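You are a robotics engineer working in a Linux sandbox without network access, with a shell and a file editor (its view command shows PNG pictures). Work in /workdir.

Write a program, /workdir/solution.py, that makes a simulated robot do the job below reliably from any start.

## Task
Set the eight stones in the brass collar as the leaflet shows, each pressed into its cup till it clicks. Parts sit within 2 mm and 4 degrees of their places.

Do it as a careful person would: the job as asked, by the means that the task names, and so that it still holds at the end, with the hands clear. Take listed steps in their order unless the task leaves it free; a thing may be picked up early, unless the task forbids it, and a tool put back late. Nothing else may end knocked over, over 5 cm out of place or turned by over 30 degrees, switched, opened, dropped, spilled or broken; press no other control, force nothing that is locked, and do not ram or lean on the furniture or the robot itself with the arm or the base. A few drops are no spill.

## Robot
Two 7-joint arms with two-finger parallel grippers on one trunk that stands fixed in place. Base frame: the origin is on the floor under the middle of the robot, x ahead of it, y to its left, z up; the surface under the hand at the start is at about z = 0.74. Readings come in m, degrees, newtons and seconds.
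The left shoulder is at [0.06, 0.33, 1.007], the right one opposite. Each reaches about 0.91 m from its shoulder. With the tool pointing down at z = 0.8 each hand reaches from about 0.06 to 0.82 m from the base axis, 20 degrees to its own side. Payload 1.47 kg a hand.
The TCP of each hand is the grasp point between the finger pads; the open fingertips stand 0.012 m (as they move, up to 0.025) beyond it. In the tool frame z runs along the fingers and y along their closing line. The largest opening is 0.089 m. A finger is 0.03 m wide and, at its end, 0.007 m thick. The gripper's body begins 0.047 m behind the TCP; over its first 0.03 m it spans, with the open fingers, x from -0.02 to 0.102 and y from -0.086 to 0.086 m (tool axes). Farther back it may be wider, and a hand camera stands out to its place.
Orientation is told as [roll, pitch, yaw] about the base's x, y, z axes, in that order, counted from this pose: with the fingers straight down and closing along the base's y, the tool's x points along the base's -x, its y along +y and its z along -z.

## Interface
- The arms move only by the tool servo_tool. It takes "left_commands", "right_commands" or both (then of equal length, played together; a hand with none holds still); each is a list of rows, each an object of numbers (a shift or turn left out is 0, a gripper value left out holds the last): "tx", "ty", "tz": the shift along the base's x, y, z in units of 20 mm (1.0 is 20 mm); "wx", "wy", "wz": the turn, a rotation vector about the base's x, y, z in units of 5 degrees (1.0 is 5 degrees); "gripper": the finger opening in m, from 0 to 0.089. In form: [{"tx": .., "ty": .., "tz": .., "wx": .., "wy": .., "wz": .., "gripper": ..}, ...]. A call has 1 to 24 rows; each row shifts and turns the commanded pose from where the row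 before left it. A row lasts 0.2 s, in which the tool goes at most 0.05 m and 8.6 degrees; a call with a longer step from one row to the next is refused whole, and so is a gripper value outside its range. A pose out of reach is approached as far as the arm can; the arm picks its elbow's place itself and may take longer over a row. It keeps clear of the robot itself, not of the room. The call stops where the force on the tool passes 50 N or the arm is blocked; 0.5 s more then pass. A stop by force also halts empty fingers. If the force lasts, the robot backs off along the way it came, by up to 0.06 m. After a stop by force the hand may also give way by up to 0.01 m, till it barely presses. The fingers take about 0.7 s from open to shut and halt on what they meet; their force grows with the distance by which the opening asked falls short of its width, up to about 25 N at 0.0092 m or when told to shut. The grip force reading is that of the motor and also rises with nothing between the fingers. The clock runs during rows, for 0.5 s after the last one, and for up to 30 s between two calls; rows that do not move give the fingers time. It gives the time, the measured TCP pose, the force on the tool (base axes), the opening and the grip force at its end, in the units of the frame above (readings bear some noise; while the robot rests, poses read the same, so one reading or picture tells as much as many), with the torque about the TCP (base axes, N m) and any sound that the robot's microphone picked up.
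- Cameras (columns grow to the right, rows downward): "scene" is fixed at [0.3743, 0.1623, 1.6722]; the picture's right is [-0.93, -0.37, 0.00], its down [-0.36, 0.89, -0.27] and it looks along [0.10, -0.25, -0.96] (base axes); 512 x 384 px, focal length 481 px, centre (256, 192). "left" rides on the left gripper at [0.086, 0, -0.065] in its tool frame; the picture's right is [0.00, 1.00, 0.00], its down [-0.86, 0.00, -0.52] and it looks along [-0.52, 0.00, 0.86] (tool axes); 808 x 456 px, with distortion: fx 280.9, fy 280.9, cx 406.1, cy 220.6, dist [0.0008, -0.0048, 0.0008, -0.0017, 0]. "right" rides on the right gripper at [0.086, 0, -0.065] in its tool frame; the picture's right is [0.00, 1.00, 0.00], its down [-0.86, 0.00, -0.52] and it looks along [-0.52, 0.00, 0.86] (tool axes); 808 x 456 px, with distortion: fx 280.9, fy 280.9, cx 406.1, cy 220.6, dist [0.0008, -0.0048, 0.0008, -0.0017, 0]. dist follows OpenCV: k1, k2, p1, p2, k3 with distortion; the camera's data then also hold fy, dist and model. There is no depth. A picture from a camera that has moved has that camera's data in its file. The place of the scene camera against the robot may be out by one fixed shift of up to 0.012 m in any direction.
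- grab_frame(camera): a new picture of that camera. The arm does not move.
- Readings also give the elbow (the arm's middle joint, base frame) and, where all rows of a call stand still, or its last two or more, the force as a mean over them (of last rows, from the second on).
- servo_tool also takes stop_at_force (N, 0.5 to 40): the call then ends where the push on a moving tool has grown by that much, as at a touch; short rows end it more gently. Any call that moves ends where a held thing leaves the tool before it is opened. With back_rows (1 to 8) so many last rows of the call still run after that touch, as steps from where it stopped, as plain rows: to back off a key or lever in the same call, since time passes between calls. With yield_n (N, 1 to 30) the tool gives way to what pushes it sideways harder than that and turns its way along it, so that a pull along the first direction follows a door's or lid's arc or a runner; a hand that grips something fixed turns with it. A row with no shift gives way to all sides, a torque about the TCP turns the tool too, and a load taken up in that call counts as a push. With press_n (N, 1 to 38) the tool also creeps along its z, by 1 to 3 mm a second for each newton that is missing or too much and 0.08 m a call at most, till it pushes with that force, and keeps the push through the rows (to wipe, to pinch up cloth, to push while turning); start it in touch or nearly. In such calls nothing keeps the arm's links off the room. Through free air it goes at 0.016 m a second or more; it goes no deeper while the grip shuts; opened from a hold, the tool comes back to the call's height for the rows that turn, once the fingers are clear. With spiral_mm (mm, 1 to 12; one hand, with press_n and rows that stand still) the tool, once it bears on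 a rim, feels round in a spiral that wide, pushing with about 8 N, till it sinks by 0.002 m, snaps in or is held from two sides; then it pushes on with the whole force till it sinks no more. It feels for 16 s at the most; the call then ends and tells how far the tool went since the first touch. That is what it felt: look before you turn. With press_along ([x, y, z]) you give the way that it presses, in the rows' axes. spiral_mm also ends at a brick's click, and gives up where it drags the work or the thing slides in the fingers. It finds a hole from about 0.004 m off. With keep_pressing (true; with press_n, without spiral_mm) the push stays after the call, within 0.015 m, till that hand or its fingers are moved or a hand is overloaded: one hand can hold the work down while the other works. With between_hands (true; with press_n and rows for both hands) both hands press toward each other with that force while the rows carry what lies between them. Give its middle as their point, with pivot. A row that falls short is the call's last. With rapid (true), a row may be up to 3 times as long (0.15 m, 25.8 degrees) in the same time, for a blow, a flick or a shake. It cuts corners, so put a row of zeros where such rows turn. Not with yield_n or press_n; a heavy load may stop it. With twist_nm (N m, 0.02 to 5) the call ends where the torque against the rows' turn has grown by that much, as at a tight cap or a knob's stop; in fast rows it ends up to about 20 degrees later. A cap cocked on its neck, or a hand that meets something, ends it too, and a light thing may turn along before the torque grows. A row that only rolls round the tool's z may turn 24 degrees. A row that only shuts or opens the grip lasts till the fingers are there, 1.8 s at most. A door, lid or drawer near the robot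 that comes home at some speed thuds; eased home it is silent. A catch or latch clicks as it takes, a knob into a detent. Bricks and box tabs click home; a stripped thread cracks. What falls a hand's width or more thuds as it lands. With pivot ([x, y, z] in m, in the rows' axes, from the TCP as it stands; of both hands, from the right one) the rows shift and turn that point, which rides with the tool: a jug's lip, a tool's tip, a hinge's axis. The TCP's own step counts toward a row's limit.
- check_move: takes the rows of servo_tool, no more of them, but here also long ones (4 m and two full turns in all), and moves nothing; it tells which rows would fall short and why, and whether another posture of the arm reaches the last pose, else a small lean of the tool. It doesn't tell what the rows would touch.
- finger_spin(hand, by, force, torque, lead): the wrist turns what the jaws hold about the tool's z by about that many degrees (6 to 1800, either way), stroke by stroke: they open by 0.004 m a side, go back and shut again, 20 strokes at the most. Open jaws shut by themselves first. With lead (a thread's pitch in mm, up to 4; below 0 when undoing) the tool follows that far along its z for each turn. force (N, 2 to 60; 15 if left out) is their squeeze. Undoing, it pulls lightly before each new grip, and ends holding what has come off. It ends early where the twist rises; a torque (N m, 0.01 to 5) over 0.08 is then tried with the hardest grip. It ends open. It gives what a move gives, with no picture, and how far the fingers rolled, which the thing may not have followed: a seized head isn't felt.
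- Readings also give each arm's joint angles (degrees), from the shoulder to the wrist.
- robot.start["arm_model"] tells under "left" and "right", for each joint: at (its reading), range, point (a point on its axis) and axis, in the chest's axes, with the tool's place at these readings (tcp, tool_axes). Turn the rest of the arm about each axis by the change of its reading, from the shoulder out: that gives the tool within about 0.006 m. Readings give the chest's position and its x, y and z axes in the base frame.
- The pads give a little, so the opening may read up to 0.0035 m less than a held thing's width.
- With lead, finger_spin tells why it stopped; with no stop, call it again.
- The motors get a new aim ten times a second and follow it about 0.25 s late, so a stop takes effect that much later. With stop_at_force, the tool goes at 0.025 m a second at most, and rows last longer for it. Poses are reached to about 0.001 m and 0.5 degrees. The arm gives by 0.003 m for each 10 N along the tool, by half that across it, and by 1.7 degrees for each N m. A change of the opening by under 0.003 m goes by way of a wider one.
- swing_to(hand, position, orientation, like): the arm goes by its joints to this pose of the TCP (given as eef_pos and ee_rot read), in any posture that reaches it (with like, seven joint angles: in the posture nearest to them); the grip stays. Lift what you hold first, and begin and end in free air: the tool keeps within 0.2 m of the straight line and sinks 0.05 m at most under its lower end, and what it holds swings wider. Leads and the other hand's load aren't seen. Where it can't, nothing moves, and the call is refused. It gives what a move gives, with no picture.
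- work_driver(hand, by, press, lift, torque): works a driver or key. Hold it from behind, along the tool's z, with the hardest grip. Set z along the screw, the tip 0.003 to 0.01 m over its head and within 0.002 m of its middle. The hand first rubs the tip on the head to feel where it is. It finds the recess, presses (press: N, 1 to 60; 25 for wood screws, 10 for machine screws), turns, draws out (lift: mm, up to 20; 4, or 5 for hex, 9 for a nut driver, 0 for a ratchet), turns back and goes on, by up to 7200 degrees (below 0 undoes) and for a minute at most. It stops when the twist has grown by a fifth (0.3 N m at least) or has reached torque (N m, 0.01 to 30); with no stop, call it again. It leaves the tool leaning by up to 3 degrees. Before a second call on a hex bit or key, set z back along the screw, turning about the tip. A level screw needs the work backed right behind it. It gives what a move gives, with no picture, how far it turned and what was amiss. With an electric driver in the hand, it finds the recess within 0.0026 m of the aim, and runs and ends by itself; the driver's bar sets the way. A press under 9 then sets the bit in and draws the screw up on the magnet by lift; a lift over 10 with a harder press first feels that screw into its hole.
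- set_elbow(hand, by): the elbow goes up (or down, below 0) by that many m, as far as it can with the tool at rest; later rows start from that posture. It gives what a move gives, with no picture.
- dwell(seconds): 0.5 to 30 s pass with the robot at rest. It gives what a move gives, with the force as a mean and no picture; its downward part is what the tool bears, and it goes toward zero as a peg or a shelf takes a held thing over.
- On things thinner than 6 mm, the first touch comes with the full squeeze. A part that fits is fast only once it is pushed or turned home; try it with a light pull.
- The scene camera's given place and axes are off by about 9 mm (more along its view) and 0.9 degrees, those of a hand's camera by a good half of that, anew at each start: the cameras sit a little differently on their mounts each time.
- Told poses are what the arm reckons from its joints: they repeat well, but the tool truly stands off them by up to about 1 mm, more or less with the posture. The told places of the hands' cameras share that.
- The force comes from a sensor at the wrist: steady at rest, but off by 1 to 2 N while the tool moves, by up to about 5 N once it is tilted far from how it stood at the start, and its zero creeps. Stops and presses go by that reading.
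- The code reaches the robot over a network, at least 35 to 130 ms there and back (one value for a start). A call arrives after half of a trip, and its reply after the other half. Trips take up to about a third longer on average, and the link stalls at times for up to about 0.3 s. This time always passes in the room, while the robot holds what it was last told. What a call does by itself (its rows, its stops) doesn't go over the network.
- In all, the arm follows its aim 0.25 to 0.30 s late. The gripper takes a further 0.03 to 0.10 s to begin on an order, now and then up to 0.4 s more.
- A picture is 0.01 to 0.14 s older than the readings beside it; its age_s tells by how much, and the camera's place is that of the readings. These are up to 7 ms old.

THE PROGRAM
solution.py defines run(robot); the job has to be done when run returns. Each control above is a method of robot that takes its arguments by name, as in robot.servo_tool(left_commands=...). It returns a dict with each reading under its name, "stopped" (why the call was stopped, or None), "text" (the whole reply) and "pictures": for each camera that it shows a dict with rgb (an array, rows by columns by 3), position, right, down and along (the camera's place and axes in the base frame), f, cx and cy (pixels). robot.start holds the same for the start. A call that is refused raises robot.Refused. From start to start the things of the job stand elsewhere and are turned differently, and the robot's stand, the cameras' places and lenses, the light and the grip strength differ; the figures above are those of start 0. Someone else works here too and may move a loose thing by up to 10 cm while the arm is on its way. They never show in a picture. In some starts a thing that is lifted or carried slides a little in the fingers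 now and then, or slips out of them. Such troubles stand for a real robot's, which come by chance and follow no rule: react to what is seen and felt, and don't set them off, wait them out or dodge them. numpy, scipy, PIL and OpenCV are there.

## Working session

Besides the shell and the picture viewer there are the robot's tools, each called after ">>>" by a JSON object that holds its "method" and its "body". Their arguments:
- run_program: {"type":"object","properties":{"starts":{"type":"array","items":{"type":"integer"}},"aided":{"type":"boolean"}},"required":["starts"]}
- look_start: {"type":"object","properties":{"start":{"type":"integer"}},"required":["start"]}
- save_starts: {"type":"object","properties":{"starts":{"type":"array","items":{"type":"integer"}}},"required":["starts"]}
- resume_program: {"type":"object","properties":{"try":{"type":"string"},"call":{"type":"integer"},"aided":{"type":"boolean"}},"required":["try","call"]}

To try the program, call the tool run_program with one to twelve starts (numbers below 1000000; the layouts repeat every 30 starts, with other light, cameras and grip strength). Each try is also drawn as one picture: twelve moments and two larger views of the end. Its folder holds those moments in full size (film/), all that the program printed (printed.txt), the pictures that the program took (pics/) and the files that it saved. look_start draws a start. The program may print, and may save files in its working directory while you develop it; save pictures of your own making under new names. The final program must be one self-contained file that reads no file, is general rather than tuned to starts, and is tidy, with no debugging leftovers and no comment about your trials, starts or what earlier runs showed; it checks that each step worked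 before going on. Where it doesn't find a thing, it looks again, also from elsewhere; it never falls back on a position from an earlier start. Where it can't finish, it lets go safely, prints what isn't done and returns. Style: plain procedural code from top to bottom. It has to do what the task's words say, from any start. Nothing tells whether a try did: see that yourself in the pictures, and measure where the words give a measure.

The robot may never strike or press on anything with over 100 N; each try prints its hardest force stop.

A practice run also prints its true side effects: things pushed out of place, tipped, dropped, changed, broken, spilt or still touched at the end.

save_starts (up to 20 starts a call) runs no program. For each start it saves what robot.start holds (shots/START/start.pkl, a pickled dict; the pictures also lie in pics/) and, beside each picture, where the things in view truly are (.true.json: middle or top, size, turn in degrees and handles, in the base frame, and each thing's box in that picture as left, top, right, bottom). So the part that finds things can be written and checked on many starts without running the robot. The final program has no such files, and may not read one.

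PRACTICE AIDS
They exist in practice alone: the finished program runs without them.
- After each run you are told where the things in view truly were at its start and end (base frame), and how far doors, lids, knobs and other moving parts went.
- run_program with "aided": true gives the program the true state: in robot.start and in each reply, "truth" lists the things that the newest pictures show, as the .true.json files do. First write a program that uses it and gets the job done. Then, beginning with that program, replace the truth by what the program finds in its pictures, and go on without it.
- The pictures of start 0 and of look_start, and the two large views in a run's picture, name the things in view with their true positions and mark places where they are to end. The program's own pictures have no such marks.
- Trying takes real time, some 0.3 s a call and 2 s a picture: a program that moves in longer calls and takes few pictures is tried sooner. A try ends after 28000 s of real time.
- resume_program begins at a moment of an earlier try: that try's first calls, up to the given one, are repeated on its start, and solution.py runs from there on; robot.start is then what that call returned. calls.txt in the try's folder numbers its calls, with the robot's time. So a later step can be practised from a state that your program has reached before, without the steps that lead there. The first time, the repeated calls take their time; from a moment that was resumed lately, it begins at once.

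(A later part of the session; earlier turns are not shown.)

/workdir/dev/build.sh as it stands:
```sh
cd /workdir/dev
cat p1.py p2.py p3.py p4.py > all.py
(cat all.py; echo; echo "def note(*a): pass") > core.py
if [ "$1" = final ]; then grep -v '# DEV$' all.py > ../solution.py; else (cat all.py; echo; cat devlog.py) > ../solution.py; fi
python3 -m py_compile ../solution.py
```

```bash
cd /workdir/dev; wc -l *.py build.sh; cat p1.py p2.py
```

```text
   967 all.py
    33 base.py
    35 col.py
   969 core.py
    22 devlog.py
    15 fit1.py
    59 fit2.py
    15 geo.py
     8 mont.py
   141 p1.py
   298 p2.py
   247 p3.py
   281 p4.py
    16 survey.py
    30 t1.py
    42 t2.py
    28 t3.py
     5 build.sh
  3211 total
"""Set the eight stones in the brass collar, in the leaflet's order, each pressed in till it clicks.

Lengths are in metres and angles in degrees, in the base frame, unless a comment says otherwise.
"""
import itertools

import cv2
import numpy as np
from scipy.ndimage import gaussian_filter1d
from scipy.optimize import least_squares
from scipy.spatial.transform import Rotation

UP = np.array([0.0, 0.0, 1.0])
TABLE_Z = 0.74

# Pixel classes and their hues. A tint is (log red/green, log blue/green), counted from the table's.
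OTHER, TABLE, PAPER, BRASS, RED, TEAL, PURPLE, GREEN, BLUE, UNSEEN = range(10)
HUES = {BRASS: (-100, -47), RED: (-47, 15), PURPLE: (30, 79), BLUE: (79, 140), TEAL: (160, 195), GREEN: (195, 228)}
WHITE_TINT = (0.14, 0.21)

# The kit. The collar's frame lies in the middle of its neck ring, with x toward the pendant.
NAME = {RED: "red", TEAL: "teal", PURPLE: "purple", GREEN: "green", BLUE: "blue"}
RADIUS = {RED: 0.013, TEAL: 0.011, PURPLE: 0.009, GREEN: 0.007, BLUE: 0.010}
STONE_WALL = 0.010
DOME_RISE = 0.42
CUPS = [(RED, 0.086, 0.0), (TEAL, 0.086, 21.56), (TEAL, 0.086, -21.56), (PURPLE, 0.086, 40.54),
        (PURPLE, 0.086, -40.54), (GREEN, 0.086, 56.56), (GREEN, 0.086, -56.56), (BLUE, 0.1181, 0.0)]
PLATE_TOP = 0.002
RIM_TOP = 0.0056
NECK_RADIUS = 0.063
WIRE_RADIUS = 0.0018
PENDANT_RADIUS = 0.0152

# The leaflet on its stand. Its frame lies in the middle of its lower edge, with x to its back.
LEAFLET_HALF_WIDTH = 0.21
LEAFLET_HEIGHT = 0.265
LEAFLET_SLOPE = 0.53

# The robot. A hand's pose is (x, y, z, yaw, tilt): the tool is tilted about its closing line, then turned.
SIDE = {"left": 1.0, "right": -1.0}
SHOULDER = np.array([0.06, 0.33, 1.007])
WRIST_BACK = 0.247
WRIST_OFFSET = 0.076
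WRIST_REACH = (0.17, 0.636)
REST_POSE = np.array([0.33, 0.33, 1.06, 20.0, 0.0])
FINGER_END = 0.0255
FINGER_HALF_WIDTH = 0.015
FINGER_THICKNESS = 0.0075
WIDE_OPEN = 0.088
# Balls (x, y, z, radius in the tool's frame) that cover the fingers, knuckles, camera and wrist.
HAND_BALLS = np.array([[0.0, 0.02, 0.012, 0.02], [0.0, -0.02, 0.012, 0.02], [0.0, 0.045, -0.04, 0.03],
                       [0.0, -0.045, -0.04, 0.03], [0.09, 0.0, -0.07, 0.028], [0.0, 0.0, -0.11, 0.07],
                       [0.0, 0.0, -0.19, 0.06], [0.0, 0.0, -0.26, 0.07]])

# Grips: the tool's tilt, the stone's place across the fingers, the fingers' height over its foot, a price.
SETTING_GRIPS = [(0.0, 0.0, 0.005, 0.0), (0.0, 0.007, 0.005, 0.5), (0.0, -0.007, 0.005, 0.5),
                 (8.0, 0.007, 0.0046, 1.2), (-8.0, -0.007, 0.0046, 1.2),
                 (15.0, 0.008, 0.0043, 3.0), (-15.0, -0.008, 0.0043, 3.0)]
FETCHING_GRIPS = [(0.0, 0.0, 0.003, 0.0), (0.0, 0.008, 0.003, 0.5), (0.0, -0.008, 0.003, 0.5),
                  (12.0, 0.005, 0.002, 0.5), (-12.0, -0.005, 0.002, 0.5), (22.0, 0.006, 0.002, 1.0),
                  (-22.0, -0.006, 0.002, 1.0), (30.0, 0.007, 0.002, 2.0), (-35.0, -0.008, 0.002, 3.0)]
CARRY_HEIGHT = 0.028
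PICK_GAP = 0.016
RELEASE_GAP = 0.005


# ---------------------------------------------------------------- geometry

def heading(angle):
    """Level unit vectors at these angles from the x axis."""
    angle = np.radians(angle)
    return np.stack([np.cos(angle), np.sin(angle), np.zeros_like(angle)], axis=-1)


def unit(vectors):
    return vectors / np.linalg.norm(vectors, axis=-1, keepdims=True)


def level_distance(a, b):
    return np.linalg.norm(np.asarray(a)[..., :2] - np.asarray(b)[..., :2], axis=-1)


def turned(points, angle):
    return np.asarray(points) @ np.array([heading(angle), heading(angle + 90.0), UP])


def to_base(place, points):
    """Points of a thing that lies on the table at place = (x, y, angle)."""
    return turned(points, place[2]) + [place[0], place[1], TABLE_Z]


def to_local(place, points):
    return turned(np.asarray(points) - [place[0], place[1], TABLE_Z], -place[2])


def cup_floor(cup):
    """The middle of a cup's floor in the collar's frame."""
    _, distance, angle = CUPS[cup]
    return distance * heading(angle) + PLATE_TOP * UP


def plate_edge(angles):
    """The outer edge of the collar's plate."""
    square = np.radians(angles)[:, None] ** 2
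    return (0.10364 - 0.00892 * square + 0.0026 * square ** 2) * heading(angles)


def plate_end(side):
    """One of the two short edges of the plate, from its outer edge to the neck ring."""
    return np.linspace([0.038, 0.0794, 0.0], [0.024, 0.0664, 0.0], 14) * [1.0, side, 1.0]


def collar_curves():
    """Points on the collar's outline and rims: place, tangent, thickness and cup (-1 on the outline)."""
    top = PLATE_TOP * UP
    curves = [(NECK_RADIUS * heading(np.linspace(60, -60, 44)) + top, 0.0, -1),
              (plate_edge(np.linspace(-55, -11, 24)) + top, 0.0, -1),
              (plate_edge(np.linspace(11, 55, 24)) + top, 0.0, -1),
              (plate_end(1) + top, 0.0, -1),
              (plate_end(-1)[::-1] + top, 0.0, -1),
              (cup_floor(7) + PENDANT_RADIUS * heading(np.linspace(-130, 130, 30)), 0.0, -1)]
    for first, last in ((76, 160), (160, 76), (200, 284), (284, 200)):
        curves.append(((NECK_RADIUS + 0.0006) * heading(np.linspace(first, last, 12)) + top, WIRE_RADIUS, -1))
    for cup, (kind, _, _) in enumerate(CUPS):
        rim = (RADIUS[kind] + 0.0014) * heading(np.arange(0.0, 360.0, 18.0))
        curves.append((cup_floor(cup) + rim + 0.0031 * UP, 0.0, cup))
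    return (np.vstack([points for points, _, _ in curves]),
            np.vstack([unit(np.gradient(points, axis=0, edge_order=2)) for points, _, _ in curves]),
            np.concatenate([np.full(len(points), thickness) for points, thickness, _ in curves]),
            np.concatenate([np.full(len(points), cup) for points, _, cup in curves]))


def stone_hull(kind):
    """Points on a stone's surface, counted from the middle of its flat foot."""
    radius = RADIUS[kind] - 0.0002
    dome = np.radians(np.arange(0.0, 91.0, 10.0))
    profile = [(radius - 0.0006, 0.0), (radius, 0.0006),
               *zip(radius * np.cos(dome), STONE_WALL + DOME_RISE * RADIUS[kind] * np.sin(dome))]
    return np.vstack([r * heading(np.arange(0.0, 360.0, 7.5)) + z * UP for r, z in profile])


# ---------------------------------------------------------------- pictures

def project(view, points):
    """Pixels of base-frame points; those behind the camera fall outside the picture."""
    local = (np.asarray(points) - view["origin"]) @ view["axes"].T
    depth = np.maximum(local[..., 2], 1e-6)
    x, y = np.clip(local[..., 0] / depth, -2, 2), np.clip(local[..., 1] / depth, -1.5, 1.5)
    k1, k2, p1, p2, k3 = view["dist"]
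    square = x * x + y * y
    gain = 1 + square * (k1 + square * (k2 + square * k3))
    bent = np.stack([x * gain + 2 * p1 * x * y + p2 * (square + 2 * x * x),
                     y * gain + 2 * p2 * x * y + p1 * (square + 2 * y * y)], axis=-1)
    return bent * view["focal"] + view["centre"]


def on_plane(view, pixel, z):
    """Where the ray through a pixel comes down to height z."""
    bent = ((np.asarray(pixel, float) - view["centre"]) / view["focal"]).reshape(1, 1, 2)
    ray = np.append(cv2.undistortPoints(bent, np.eye(3), view["dist"]), 1.0) @ view["axes"]
    return view["origin"] + ray * (z - view["origin"][2]) / min(ray[2], -1e-3)


def sample(image, pixels, method=cv2.INTER_LINEAR, border=0):
    pixels = np.asarray(pixels, np.float32)
    grid = pixels.reshape(-1, pixels.shape[-2], 2)
    values = cv2.remap(image, grid, None, method, borderValue=border)
    return values.reshape(pixels.shape[:-1] + image.shape[2:])


def labels_at(view, pixels):
    return sample(view["labels"], pixels, cv2.INTER_NEAREST, UNSEEN)


def remounted(view, mount, lift=0.0):
    """The view with its camera shifted and turned (radians) in its own axes, and raised by lift."""
    return {**view, "origin": view["origin"] + mount[:3] @ view["axes"] + lift * UP,
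            "axes": Rotation.from_rotvec(mount[3:]).as_matrix().T @ view["axes"]}


def table_grid(low, high, step, z=TABLE_Z):
    x, y = np.meshgrid(np.arange(low[0], high[0], step), np.arange(low[1], high[1], step))
    return np.stack([x, y, np.full_like(x, z)], axis=-1)


def table_colour(view, rgb):
    """The commonest greenish colour where the picture shows the table's plane in front of the robot."""
    colours = sample(rgb, project(view, table_grid((0.3, -0.45), (0.85, 0.45), 0.005))).reshape(-1, 3)
    colours = colours[colours[:, 1] > 0.3 * np.percentile(rgb[..., 1], 80)] + 1.0
    if len(colours) < 50:
        return np.median(rgb, axis=(0, 1)) + 1.0
    tints = np.log(colours[:, ::2] / colours[:, 1:2])
    trials = tints[::max(1, len(tints) // 200)]
    near = np.linalg.norm(tints - trials[:, None], axis=2) < 0.05
    greenish = np.where(2 * trials[:, 0] + trials[:, 1] < -0.15, 1.0, 0.2)
    return np.median(colours[near[np.argmax(near.sum(axis=1) * greenish)]], axis=0)


def read_picture(picture):
    """A view: the camera's model, a class for each pixel and the colour planes that edges are found in."""
    left, _, right = np.linalg.svd([picture["right"], picture["down"], picture["along"]])
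    view = {"origin": np.array(picture["position"], float), "axes": left @ right,
            "focal": np.array([picture["f"], picture.get("fy", picture["f"])]),
            "centre": np.array([picture["cx"], picture["cy"]]),
            "dist": np.array(picture.get("dist", np.zeros(5)), float)}
    rgb = cv2.GaussianBlur(np.asarray(picture["rgb"], np.float32), (0, 0), 0.7)
    balanced = (rgb / table_colour(view, rgb) + 0.05).astype(np.float32)
    light = balanced[..., 1]
    reddish, bluish = np.log(balanced[..., 0] / light), np.log(balanced[..., 2] / light)
    from_table = np.hypot(reddish, bluish)
    from_white = np.hypot(reddish - WHITE_TINT[0], bluish - WHITE_TINT[1])
    hue = (np.degrees(np.arctan2(bluish - WHITE_TINT[1], reddish - WHITE_TINT[0])) + 120) % 360 - 120
    labels = np.full(light.shape, OTHER, np.uint8)
    labels[(from_table < np.minimum(0.2, from_white)) & (light > 0.33)] = TABLE
    labels[(from_white < np.minimum(0.22, from_table)) & (light > 0.6)] = PAPER
    for kind, (low, high) in HUES.items():
        labels[(hue >= low) & (hue < high) & (from_table > 0.24) & (from_white > 0.26)] = kind
    labels[(rgb[..., 0] > 235) & (rgb[..., 0] > 0.97 * rgb[..., 1]) & (labels <= PAPER)] = BRASS
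    view.update(labels=labels, light=light, gold=reddish - bluish,
                chroma=np.ascontiguousarray(balanced[..., ::2] - light[..., None]))
    return view


def trace(view, pixels, normals, reach, inside, outside, is_rim=False):
    """Search along each normal for the step from an inside class to an outside one, or for a pale rim.

    Gives the pixels found and which of them count.
    """
    steps = np.arange(-reach - 4.0, reach + 4.1, 0.25)
    lines = pixels[:, None] + normals[:, None] * steps[:, None]
    before = labels_at(view, lines - 2 * normals[:, None])
    after = labels_at(view, lines + 2.5 * normals[:, None])
    slope = np.linalg.norm(gaussian_filter1d(sample(view["chroma"], lines), 2.5, axis=1, order=1), axis=2)
    valley = 12 * gaussian_filter1d(sample(view["gold"], lines), 4, axis=1, order=2, truncate=6, mode="nearest")
    is_rim = np.reshape(is_rim, (-1, 1))
    score = np.where(is_rim, valley, slope)
    fits = np.where(is_rim, np.isin(before, inside) & np.isin(after, [*inside, RED]),
                    np.isin(before, inside) & np.isin(after, outside))
    peaks = (score >= np.roll(score, 1, axis=1)) & (score >= np.roll(score, -1, axis=1))
    score = score * (fits & peaks & (np.abs(steps) <= reach))
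    return pixels + normals * steps[score.argmax(axis=1), None], score.max(axis=1) > 0.004


# ---------------------------------------------------------------- finding the collar

def collar_template(angle, step, half):
    """The collar from above: 1 on the brass and below 0 in a band round it."""
    def cells(points):
        return np.round((turned(points, angle)[:, :2] / step + half) * 16).astype(np.int32)

    mask = np.zeros((2 * half + 1, 2 * half + 1), np.uint8)
    plate = np.vstack([plate_edge(np.linspace(-58, 58, 30)), plate_end(1),
                       NECK_RADIUS * heading(np.linspace(68, -68, 30)), plate_end(-1)[::-1]])
    cv2.fillPoly(mask, [cells(plate)], 1, shift=4)
    cv2.fillPoly(mask, [cells(cup_floor(7) + PENDANT_RADIUS * heading(np.arange(0.0, 360.0, 20.0)))], 1, shift=4)
    for side in (1, -1):
        cv2.polylines(mask, [cells(NECK_RADIUS * heading(side * np.linspace(68, 166, 20)))], False, 1, shift=4)
    return (1.6 * mask - 0.6 * cv2.dilate(mask, np.ones((11, 11), np.uint8))).astype(np.float32)


def spot_collar(view):
    """The place where the collar's shape best matches the brass in a view, or None."""
    step, half, low = 0.002, 74, np.array([0.05, -0.62])
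    labels = labels_at(view, project(view, table_grid(low, (1.05, 0.62), step, TABLE_Z + PLATE_TOP)))
    evidence = (labels == BRASS).astype(np.float32) - (labels == TABLE)
    best, place = 0.0, None
    for angle in np.arange(0.0, 360.0, 4.0):
        template = collar_template(angle, step, half)
        _, score, _, corner = cv2.minMaxLoc(cv2.matchTemplate(evidence, template, cv2.TM_CCORR))
        if score > max(best, 0.25 * np.abs(template).sum()):
            best, place = score, np.array([*(low + (np.array(corner) + half) * step), angle])
    return place


def trace_collar(view, place, reach, filled):
    """Match the collar's curves in a view: their points in the collar's frame, pixels and normals."""
    points, tangents, thickness, cups = collar_curves()
    rays = unit(to_local(place, view["origin"]) - points)
    at_rim_height = points + rays * (RIM_TOP - PLATE_TOP) / rays[:, 2:]
    shown = ~np.isin(cups, filled) & ((cups < 0) | (reach <= 3))
    for cup, (kind, _, _) in enumerate(CUPS):
        shown &= (cups >= 0) | (level_distance(at_rim_height, cup_floor(cup)) > RADIUS[kind] + 0.0028)
    points = points + thickness[:, None] * unit(np.cross(tangents, rays))
    pixels = project(view, to_base(place, points))
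    along = project(view, to_base(place, points + 1e-4 * tangents)) - pixels
    normals = unit(along[:, ::-1] * [-1, 1] + 1e-12)
    pixels, found = trace(view, pixels, normals, reach, [BRASS], [TABLE], cups >= 0)
    return points[found & shown], pixels[found & shown], normals[found & shown]


def collar_misses(view, place, match):
    points, pixels, normals = match
    return ((project(view, to_base(place, points)) - pixels) * normals).sum(axis=1)


def fit_collar(views, place, filled, mount_doubt, reaches=(12, 6, 3, 2)):
    """Fit the collar's place, an error of the camera's mount and a small shift of each view.

    Gives None unless enough of the collar's edges are seen where the fit puts them.
    """
    doubt = np.concatenate([[0.05, 0.05, 30.0], mount_doubt, np.full(3 * len(views), 0.0002)])
    guess = np.concatenate([place, np.zeros(len(doubt) - 3)])

    def posed(values):
        return [remounted(view, values[3:9] + np.append(shift, np.zeros(3)))
                for view, shift in zip(views, values[9:].reshape(-1, 3))]

    def misses(scaled, matches):
        values = guess + scaled * doubt
        return np.concatenate([collar_misses(view, values[:3], match) for view, match in zip(posed(values), matches)])

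    def residuals(scaled, matches, width):
        miss = misses(scaled, matches)
        return np.append(miss / (1 + (miss / width) ** 2) ** 0.35, 0.7 * scaled)

    scaled = np.zeros(len(doubt))
    for reach in reaches:
        values = guess + scaled * doubt
        matches = [trace_collar(view, values[:3], reach, filled) for view in posed(values)]
        if sum(len(points) for points, _, _ in matches) < 50:
            return None
        scaled = least_squares(residuals, scaled, args=(matches, reach / 4), x_scale="jac", max_nfev=15).x
    values = guess + scaled * doubt
    miss = np.abs(misses(scaled, matches))
    if np.median(miss) > 0.5 or any(collar_doubt(view, values[:3]) > 0.03 for view in posed(values)):
        return None
    return {"place": values[:3], "mount": values[3:9], "views": posed(values), "edges": int((miss < 1).sum()),
            "miss": np.median(miss)}


def collar_doubt(view, place):
    """The share of the collar's plate and pendant at which the view shows bare table instead."""
    angles = np.linspace(-62, 62, 32)
    points = np.vstack([0.070 * heading(angles), 0.080 * heading(angles), 0.090 * heading(0.9 * angles),
                        cup_floor(7) + 0.011 * heading(np.arange(0.0, 360.0, 15.0))])
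    labels = labels_at(view, project(view, to_base(place, points + PLATE_TOP * UP)))
    return np.sum(labels == TABLE) / max(20, np.sum(labels != UNSEEN))


# ---------------------------------------------------------------- finding the stones

def spot_stones(view, collar):
    """Patches of a stone's colour and size that lie on the table or the collar, as (kind, foot)."""
    stones = []
    for kind, radius in RADIUS.items():
        mask = cv2.morphologyEx((view["labels"] == kind).astype(np.uint8), cv2.MORPH_CLOSE, np.ones((3, 3), np.uint8))
        for contour in cv2.findContours(mask, cv2.RETR_EXTERNAL, cv2.CHAIN_APPROX_NONE)[0]:
            if cv2.contourArea(contour) < 12:
                continue
            patch = cv2.drawContours(np.zeros_like(mask), [contour], -1, 1, cv2.FILLED)
            depth = cv2.distanceTransform(patch, cv2.DIST_L2, 5)
            middle = np.argwhere(depth > 0.6 * depth.max()).mean(axis=0)[::-1]
            foot = on_plane(view, middle, TABLE_Z + 0.0065) - 0.0065 * UP
            if not (0.2 < foot[0] < 0.95 and abs(foot[1]) < 0.55):
                continue
            outline = cv2.convexHull(project(view, foot + stone_hull(kind)).astype(np.float32))
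            size = depth.max() / max(1.0, cv2.pointPolygonTest(outline, tuple(map(float, middle)), True))
            spokes = outline[:, 0] - middle
            spokes = np.linspace(spokes, np.roll(spokes, 1, axis=0), 3, endpoint=False)
            ring = labels_at(view, middle + 1.5 * spokes + 3 * unit(spokes))
            at_collar = collar is not None and level_distance(foot, collar) < 0.14
            ground = np.isin(ring, [TABLE, BRASS, *RADIUS] if at_collar else [TABLE]).mean()
            compact = at_collar or cv2.contourArea(contour) < 1.8 * cv2.contourArea(outline)
            if 0.6 < size < 1.45 and compact and ground > 0.5 and np.isin(ring, [PAPER, UNSEEN]).mean() < 0.15:
                stones.append((kind, foot))
    return stones


def fit_stone(views, kind, foot, axis=UP, freedom=(0.01, 0.01, 0.0, 0.0, 0.0), reaches=(8, 3), sunk=0.0):
    """Fit a stone's outline, or give None. The lowest part, up to sunk, is hidden in a cup.

    freedom tells how far its foot may shift, and its axis lean (radians), from the guess.
    """
    hull = np.maximum(stone_hull(kind), [-1.0, -1.0, sunk])
    normals = heading(np.arange(0.0, 360.0, 9.0))[:, :2]
    others = [label for label in range(UNSEEN) if label != kind]
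    stance = Rotation.align_vectors([axis], [UP])[0]

    def posed(scaled):
        values = scaled * freedom
        return foot + values[:3], stance * Rotation.from_rotvec([values[3], values[4], 0.0])

    def outline(view, scaled):
        place, turn = posed(scaled)
        pixels = project(view, place + turn.apply(hull))
        return pixels[np.argmax(pixels @ normals.T, axis=0)]

    def misses(scaled, matches):
        return np.concatenate([((outline(view, scaled) - pixels) * normals).sum(axis=1)[found]
                               for view, (pixels, found) in zip(views, matches)])

    def residuals(scaled, matches):
        miss = misses(scaled, matches)
        return np.append(miss / (1 + (miss / 0.7) ** 2) ** 0.3, 0.5 * scaled)

    scaled = np.zeros(5)
    for reach in reaches:
        matches = [trace(view, outline(view, scaled), normals, reach, [kind], others) for view in views]
        if min(found.mean() for _, found in matches) < 0.4:
            return None
        scaled = least_squares(residuals, scaled, args=(matches,), x_scale="jac", max_nfev=15).x
    place, turn = posed(scaled)
    miss = np.abs(misses(scaled, matches))
    return {"kind": kind, "foot": place, "axis": turn.apply(UP), "miss": float(np.mean(np.minimum(miss, 2.0))),
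            "seen": np.sum(miss < 1.2) / (len(normals) * len(views))}


# ---------------------------------------------------------------- finding the leaflet

def spot_leaflet(views):
    """The place at which the leaflet's sheet covers paper and has bare table round its lower part, or None."""
    across = np.linspace(-1.0, 1.0, 9) * (LEAFLET_HALF_WIDTH - 0.008)
    sheet = [(z * LEAFLET_SLOPE, y, z) for y in across for z in (0.007, 0.02, 0.06, 0.12)]
    around = [(x, y, 0.0) for y in across for x in (-0.008, -0.025)]
    around += [(z * LEAFLET_SLOPE, side * (LEAFLET_HALF_WIDTH + out), z)
               for side in (1, -1) for out in (0.01, 0.03) for z in (0.004, 0.02, 0.06, 0.12)]
    points = np.array(sheet + around)
    weights = np.append(np.ones(len(sheet)), -np.ones(len(around))) / len(points)
    place, best = np.array([0.72, 0.03, 0.0]), 0.0
    for span, counts in (((0.24, 0.32, 28.0), (33, 23, 15)), ((0.018, 0.04, 4.0), (10, 13, 7))):
        xs, ys, angles = (middle + np.linspace(-half, half, count) for middle, half, count in zip(place, span, counts))
        shifts = np.array(list(itertools.product(xs, ys, [TABLE_Z])))
        for angle in angles:
            labels = np.array([labels_at(view, project(view, shifts[:, None] + turned(points, angle))) for view in views])
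            paper, table = (labels == PAPER).sum(axis=0), (labels == TABLE).sum(axis=0)
            scores = (paper - table) / (paper + table + 0.2) @ weights
            if scores.max() > best:
                place, best = np.append(shifts[scores.argmax(), :2], angle), scores.max()
    note('leaflet', place, best)  # DEV
    return place if best > 0.35 else None


def leaflet_distance(leaflet, points):
    """How far points lie outside the leaflet and its stand."""
    x, y, z = np.moveaxis(to_local(leaflet, points), -1, 0)
    return np.maximum.reduce([(z * LEAFLET_SLOPE - x) / np.hypot(1.0, LEAFLET_SLOPE),
                              np.abs(y) - LEAFLET_HALF_WIDTH, z - LEAFLET_HEIGHT])
```

```bash
cd /workdir/dev; cat p3.py
```

```text
# ---------------------------------------------------------------- where a hand can go

def tool_axes(pose):
    """The tool's axes, as columns, at one pose or at many."""
    pose = np.asarray(pose)
    ahead, left = heading(pose[..., 3]), heading(pose[..., 3] + 90.0)
    sin, cos = np.sin(np.radians(pose[..., 4:])), np.cos(np.radians(pose[..., 4:]))
    return np.stack([-cos * ahead - sin * UP, left, sin * ahead - cos * UP], axis=-1)


def shifted(pose, shift):
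    return pose + np.append(shift, [0.0, 0.0])


def shoulder(hand):
    return SHOULDER * [1.0, SIDE[hand], 1.0]


def mirrored(hand, pose):
    """A pose of the left hand, or its mirror image for the right one."""
    return np.asarray(pose) * [1.0, SIDE[hand], 1.0, SIDE[hand], 1.0]


def other_hand(hand):
    return "right" if hand == "left" else "left"


def bearing(hand, points):
    offset = np.asarray(points)[..., :2] - shoulder(hand)[:2]
    return np.degrees(np.arctan2(offset[..., 1], offset[..., 0]))


def leaflet_clearance(job, poses):
    balls = poses[:, None, :3] + np.swapaxes(tool_axes(poses) @ HAND_BALLS[:, :3].T, 1, 2)
    return (leaflet_distance(job["leaflet"], balls) - HAND_BALLS[:, 3]).min(axis=1)


def pose_prices(job, hand, poses):
    """How awkward each pose is; infinite if it is out of reach or too near the leaflet or the resting hand."""
    along = tool_axes(poses)[:, :, 2]
    wrist = poses[:, :3] - WRIST_BACK * along
    arm = wrist - shoulder(hand)
    axial = (arm * along).sum(axis=1)
    reach = np.hypot(axial, np.linalg.norm(arm - axial[:, None] * along, axis=1) - WRIST_OFFSET)
    twist = SIDE[hand] * (poses[:, 3] - bearing(hand, wrist))
    clearance = leaflet_clearance(job, poses)
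    apart = level_distance(wrist, mirrored(other_hand(hand), REST_POSE))
    allowed = ((WRIST_REACH[0] < reach) & (reach < WRIST_REACH[1]) & (20 < twist) & (twist < 335)
               & (clearance > 0.012) & (apart > 0.21))
    price = (60 * np.maximum(0, reach - 0.605) + 15 * np.maximum(0, 0.24 - reach) + 10 * np.maximum(0, 0.27 - apart)
             + 40 * np.maximum(0, 0.045 - clearance) + 0.002 * np.abs(twist - 60) + 0.004 * np.maximum(0, twist - 200))
    return np.where(allowed, price, np.inf)


def grip_poses(foot, grip, yaws):
    """The poses, one for each yaw, at which the fingers hold a stone that has its foot here."""
    tilt, across, height, _ = grip
    poses = np.column_stack([np.zeros((len(yaws), 3)), yaws, np.full(len(yaws), tilt)])
    slant = np.sin(np.radians(tilt))
    edge = foot + (height + FINGER_HALF_WIDTH * abs(slant) - across * slant) * UP
    poses[:, :3] = edge - tool_axes(poses) @ [across, 0.0, FINGER_END]
    return poses


def finger_clearance(poses, inner, outer, discs):
    """The level gap between the discs (x, y, radius) and the fingers while they open from inner to outer."""
    if not len(discs):
        return np.full(len(poses), 1.0)
    offsets = discs[:, :2] - (poses[:, :3] + tool_axes(poses)[:, :, 2] * (FINGER_END - 0.003))[:, None, :2]
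    across = np.abs((offsets * heading(poses[:, 3:4])[..., :2]).sum(axis=2))
    closing = np.abs((offsets * heading(poses[:, 3:4] + 90.0)[..., :2]).sum(axis=2))
    beyond = np.maximum(inner / 2 - closing, closing - outer / 2 - FINGER_THICKNESS)
    return (np.hypot(np.maximum(across - FINGER_HALF_WIDTH, 0), np.maximum(beyond, 0)) - discs[:, 2]).min(axis=1)


def obstacles(job, but=None, with_collar=True):
    """Discs (x, y, radius) that cover the stones, but one, and the raised parts of the collar."""
    discs = [(*stone["foot"][:2], RADIUS[stone["kind"]] + 0.002) for stone in job["loose"] if stone is not but]
    for cup, (kind, _, _) in enumerate(CUPS):
        if with_collar or cup in job["filled"]:
            discs.append((*to_base(job["collar"], cup_floor(cup))[:2], RADIUS[kind] + 0.003 * with_collar))
    if with_collar:
        wire = to_base(job["collar"], NECK_RADIUS * heading(np.arange(0.0, 360.0, 8.0)))
        discs += [(x, y, 0.003) for x, y, _ in wire]
    return np.array(discs)


def grip_options(job, hand, grip, kind, foot, gap, discs):
    """The poses at which a hand can hold a stone at this place and open by gap, and their prices."""
    poses = grip_poses(foot, grip, bearing(hand, foot) + SIDE[hand] * np.arange(12.0, 345.0, 3.0))
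    clearance = finger_clearance(poses, 2 * RADIUS[kind], 2 * RADIUS[kind] + gap, discs)
    crowding = np.where(clearance > 0.001, 500 * np.maximum(0, 0.0045 - clearance), np.inf)
    return poses, pose_prices(job, hand, poses) + crowding + 10 * np.maximum(0, 0.015 - clearance)


def plan_carry(job, stone, goal, cup=None, hands=tuple(SIDE)):
    """The cheapest way for one hand to bring a stone to a goal on the table, or to a cup at that goal."""
    best = {"price": np.inf}
    around_stone, around_goal = obstacles(job, stone), obstacles(job, stone, cup is None)
    for hand, grip in itertools.product(hands, FETCHING_GRIPS if cup is None else SETTING_GRIPS):
        picks, pick_prices = grip_options(job, hand, grip, stone["kind"], stone["foot"], PICK_GAP, around_stone)
        puts, put_prices = grip_options(job, hand, grip, stone["kind"], goal, RELEASE_GAP, around_goal)
        prices = grip[3] + pick_prices[:, None] + put_prices + 0.001 * np.abs(picks[:, 3:4] - puts[:, 3])
        pick, put = np.unravel_index(np.argmin(prices), prices.shape)
        if prices[pick, put] < best["price"]:
            best = {"price": prices[pick, put], "hand": hand, "grip": grip, "stone": stone, "cup": cup,
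                    "pick": picks[pick], "put": puts[put]}
    return best


def free_spots(job, near, but=None):
    """Places on the bare table, well clear of all things, the nearest first."""
    spots = job["bare"]
    discs = obstacles(job, but)
    gaps = (level_distance(spots[:, None], discs) - discs[:, 2]).min(axis=1)
    spots = spots[(gaps > 0.045) & (leaflet_distance(job["leaflet"], spots) > 0.07)]
    return spots[np.argsort(level_distance(spots, near))]


def plan_stone(job, stone):
    """Bring a stone straight to a free cup of its size, or else first to a place from which that is easy."""
    cups = [cup for cup, (kind, _, _) in enumerate(CUPS) if kind == stone["kind"] and cup not in job["filled"]]

    def straight(start):
        return min((plan_carry(job, start, to_base(job["collar"], cup_floor(cup)), cup) for cup in cups),
                   key=lambda plan: plan["price"])

    best = straight(stone)
    if best["price"] > 2.5:
        for spot in free_spots(job, (0.48, 0.0), stone)[:36:3]:
            plan = plan_carry(job, stone, spot)
            plan["price"] += 2.0 + straight({**stone, "foot": spot})["price"] + level_distance(spot, stone["foot"])
            if plan["price"] < best["price"]:
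                best = plan
    return best


# ---------------------------------------------------------------- moving

def measured_pose(job, hand):
    reading = job["reading"]
    turn = Rotation.from_euler("xyz", reading[hand + "_ee_rot"], degrees=True).as_matrix()
    return np.array(reading[hand + "_eef_pos"]), turn @ tool_axes(np.zeros(5))


def hand_pose(job, hand):
    """The measured pose, with its yaw counted the way the wrist is wound."""
    position, axes = measured_pose(job, hand)
    yaw = np.degrees(np.arctan2(-axes[0, 1], axes[1, 1]))
    wound = bearing(hand, position) + SIDE[hand] * (job["reading"][hand + "_joint angles"][6] + 180.0)
    yaw += 360.0 * np.round((wound - yaw) / 360.0)
    return np.array([*position, yaw, np.degrees(np.arctan2(-axes[2, 0], -axes[2, 2]))])


def servo(job, hand, rows, **options):
    job["reading"] = job["robot"].servo_tool(**{hand + "_commands": rows}, **options)
    job["sounds"] += str(job["reading"].get("heard", ""))
    return not job["reading"]["stopped"] and "out of reach" not in job["reading"]["text"]


def move(job, hand, pose, step=0.04, opening=None, **options):
    """Go straight to a pose. Tells whether the hand went all the way."""
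    position, axes = job["aim"][hand]
    first = hand_pose(job, hand)
    count = int(max(np.linalg.norm(pose[:3] - position) / step, np.hypot(*(pose[3:] - first[3:])) / 7.0)) + 1
    rows = []
    for waypoint in np.linspace(np.append(position, first[3:]), pose, count + 1)[1:]:
        turn = Rotation.from_matrix(tool_axes(waypoint) @ axes.T).as_rotvec(degrees=True)
        parts = int(np.linalg.norm(turn) / 8.5) + 1
        values = np.append((waypoint[:3] - position) / 0.02, turn / 5.0) / parts
        rows += [dict(zip(("tx", "ty", "tz", "wx", "wy", "wz"), values.tolist())) for _ in range(parts)]
        position, axes = waypoint[:3], tool_axes(waypoint)
    if opening is not None:
        rows[0]["gripper"] = opening
    arrived = all(servo(job, hand, rows[i:i + 24], **options) for i in range(0, len(rows), 24))
    job["aim"][hand] = (position, axes) if arrived else measured_pose(job, hand)
    return arrived


def settle(job, hand, pose, tolerance=0.0004):
    """In free air, nudge the hand till its readings agree with the pose."""
    for _ in range(4):
        position, axes = measured_pose(job, hand)
        lean = np.degrees(Rotation.from_matrix(tool_axes(pose) @ axes.T).magnitude())
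        if np.linalg.norm(position - pose[:3]) < tolerance and lean < 0.5:
            job["aim"][hand] = pose[:3], tool_axes(pose)
            return
        job["aim"][hand] = position, (axes if lean >= 0.5 else tool_axes(pose))
        if not move(job, hand, pose, 0.004, stop_at_force=8):
            return


def rise(job, hand, height=CARRY_HEIGHT + 0.005):
    """Go straight up till the fingertips are this high over the table."""
    pose = hand_pose(job, hand)
    axes = tool_axes(pose)
    lowest = pose[2] + FINGER_END * axes[2, 2] - FINGER_HALF_WIDTH * abs(axes[2, 0])
    lack = TABLE_Z + height - lowest
    return lack < 0.004 or move(job, hand, shifted(pose, lack * UP), 0.012)


def travel(job, hand, pose, opening=None):
    """Go to a pose above the stones, round the leaflet if need be, after the other hand has made room."""
    if job["busy"] not in (None, hand):
        rest(job, job["busy"])
    job["busy"] = hand
    if not rise(job, hand):
        return False
    first = hand_pose(job, hand)
    routes = [[pose]]
    for back in (0.05, 0.1, 0.16, 0.24):
        ends = [np.append(max(min(end[0], 0.4), end[0] - back), end[1:]) for end in (first, pose)]
        routes += [[ends[0], pose], [ends[1], pose], [*ends, pose]]
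    gaps = [leaflet_clearance(job, np.linspace([first, *route[:-1]], route, 25).reshape(-1, 5)).min() for route in routes]
    enough = min(0.03, max(gaps) - 0.002)
    route = next(route for route, gap in zip(routes, gaps) if gap >= enough)
    if not all(move(job, hand, waypoint, opening=opening) for waypoint in route):
        return False
    settle(job, hand, pose, 0.002)
    return True


def rest(job, hand):
    rise(job, hand, 0.07)
    travel(job, hand, mirrored(hand, REST_POSE), WIDE_OPEN)
    job["busy"] = None


def set_fingers(job, hand, opening):
    servo(job, hand, [{"gripper": opening}])


def holds(job, hand, kind):
    return -0.004 < job["reading"][hand + "_width"] - 2 * RADIUS[kind] < 0.002


def ease_off(job, hand):
    """Stop pushing: aim at where the hand is."""
    move(job, hand, hand_pose(job, hand), 0.004)


def release(job, hand, kind):
    ease_off(job, hand)
    set_fingers(job, hand, 2 * RADIUS[kind] + RELEASE_GAP)
    rise(job, hand, 0.045)
```

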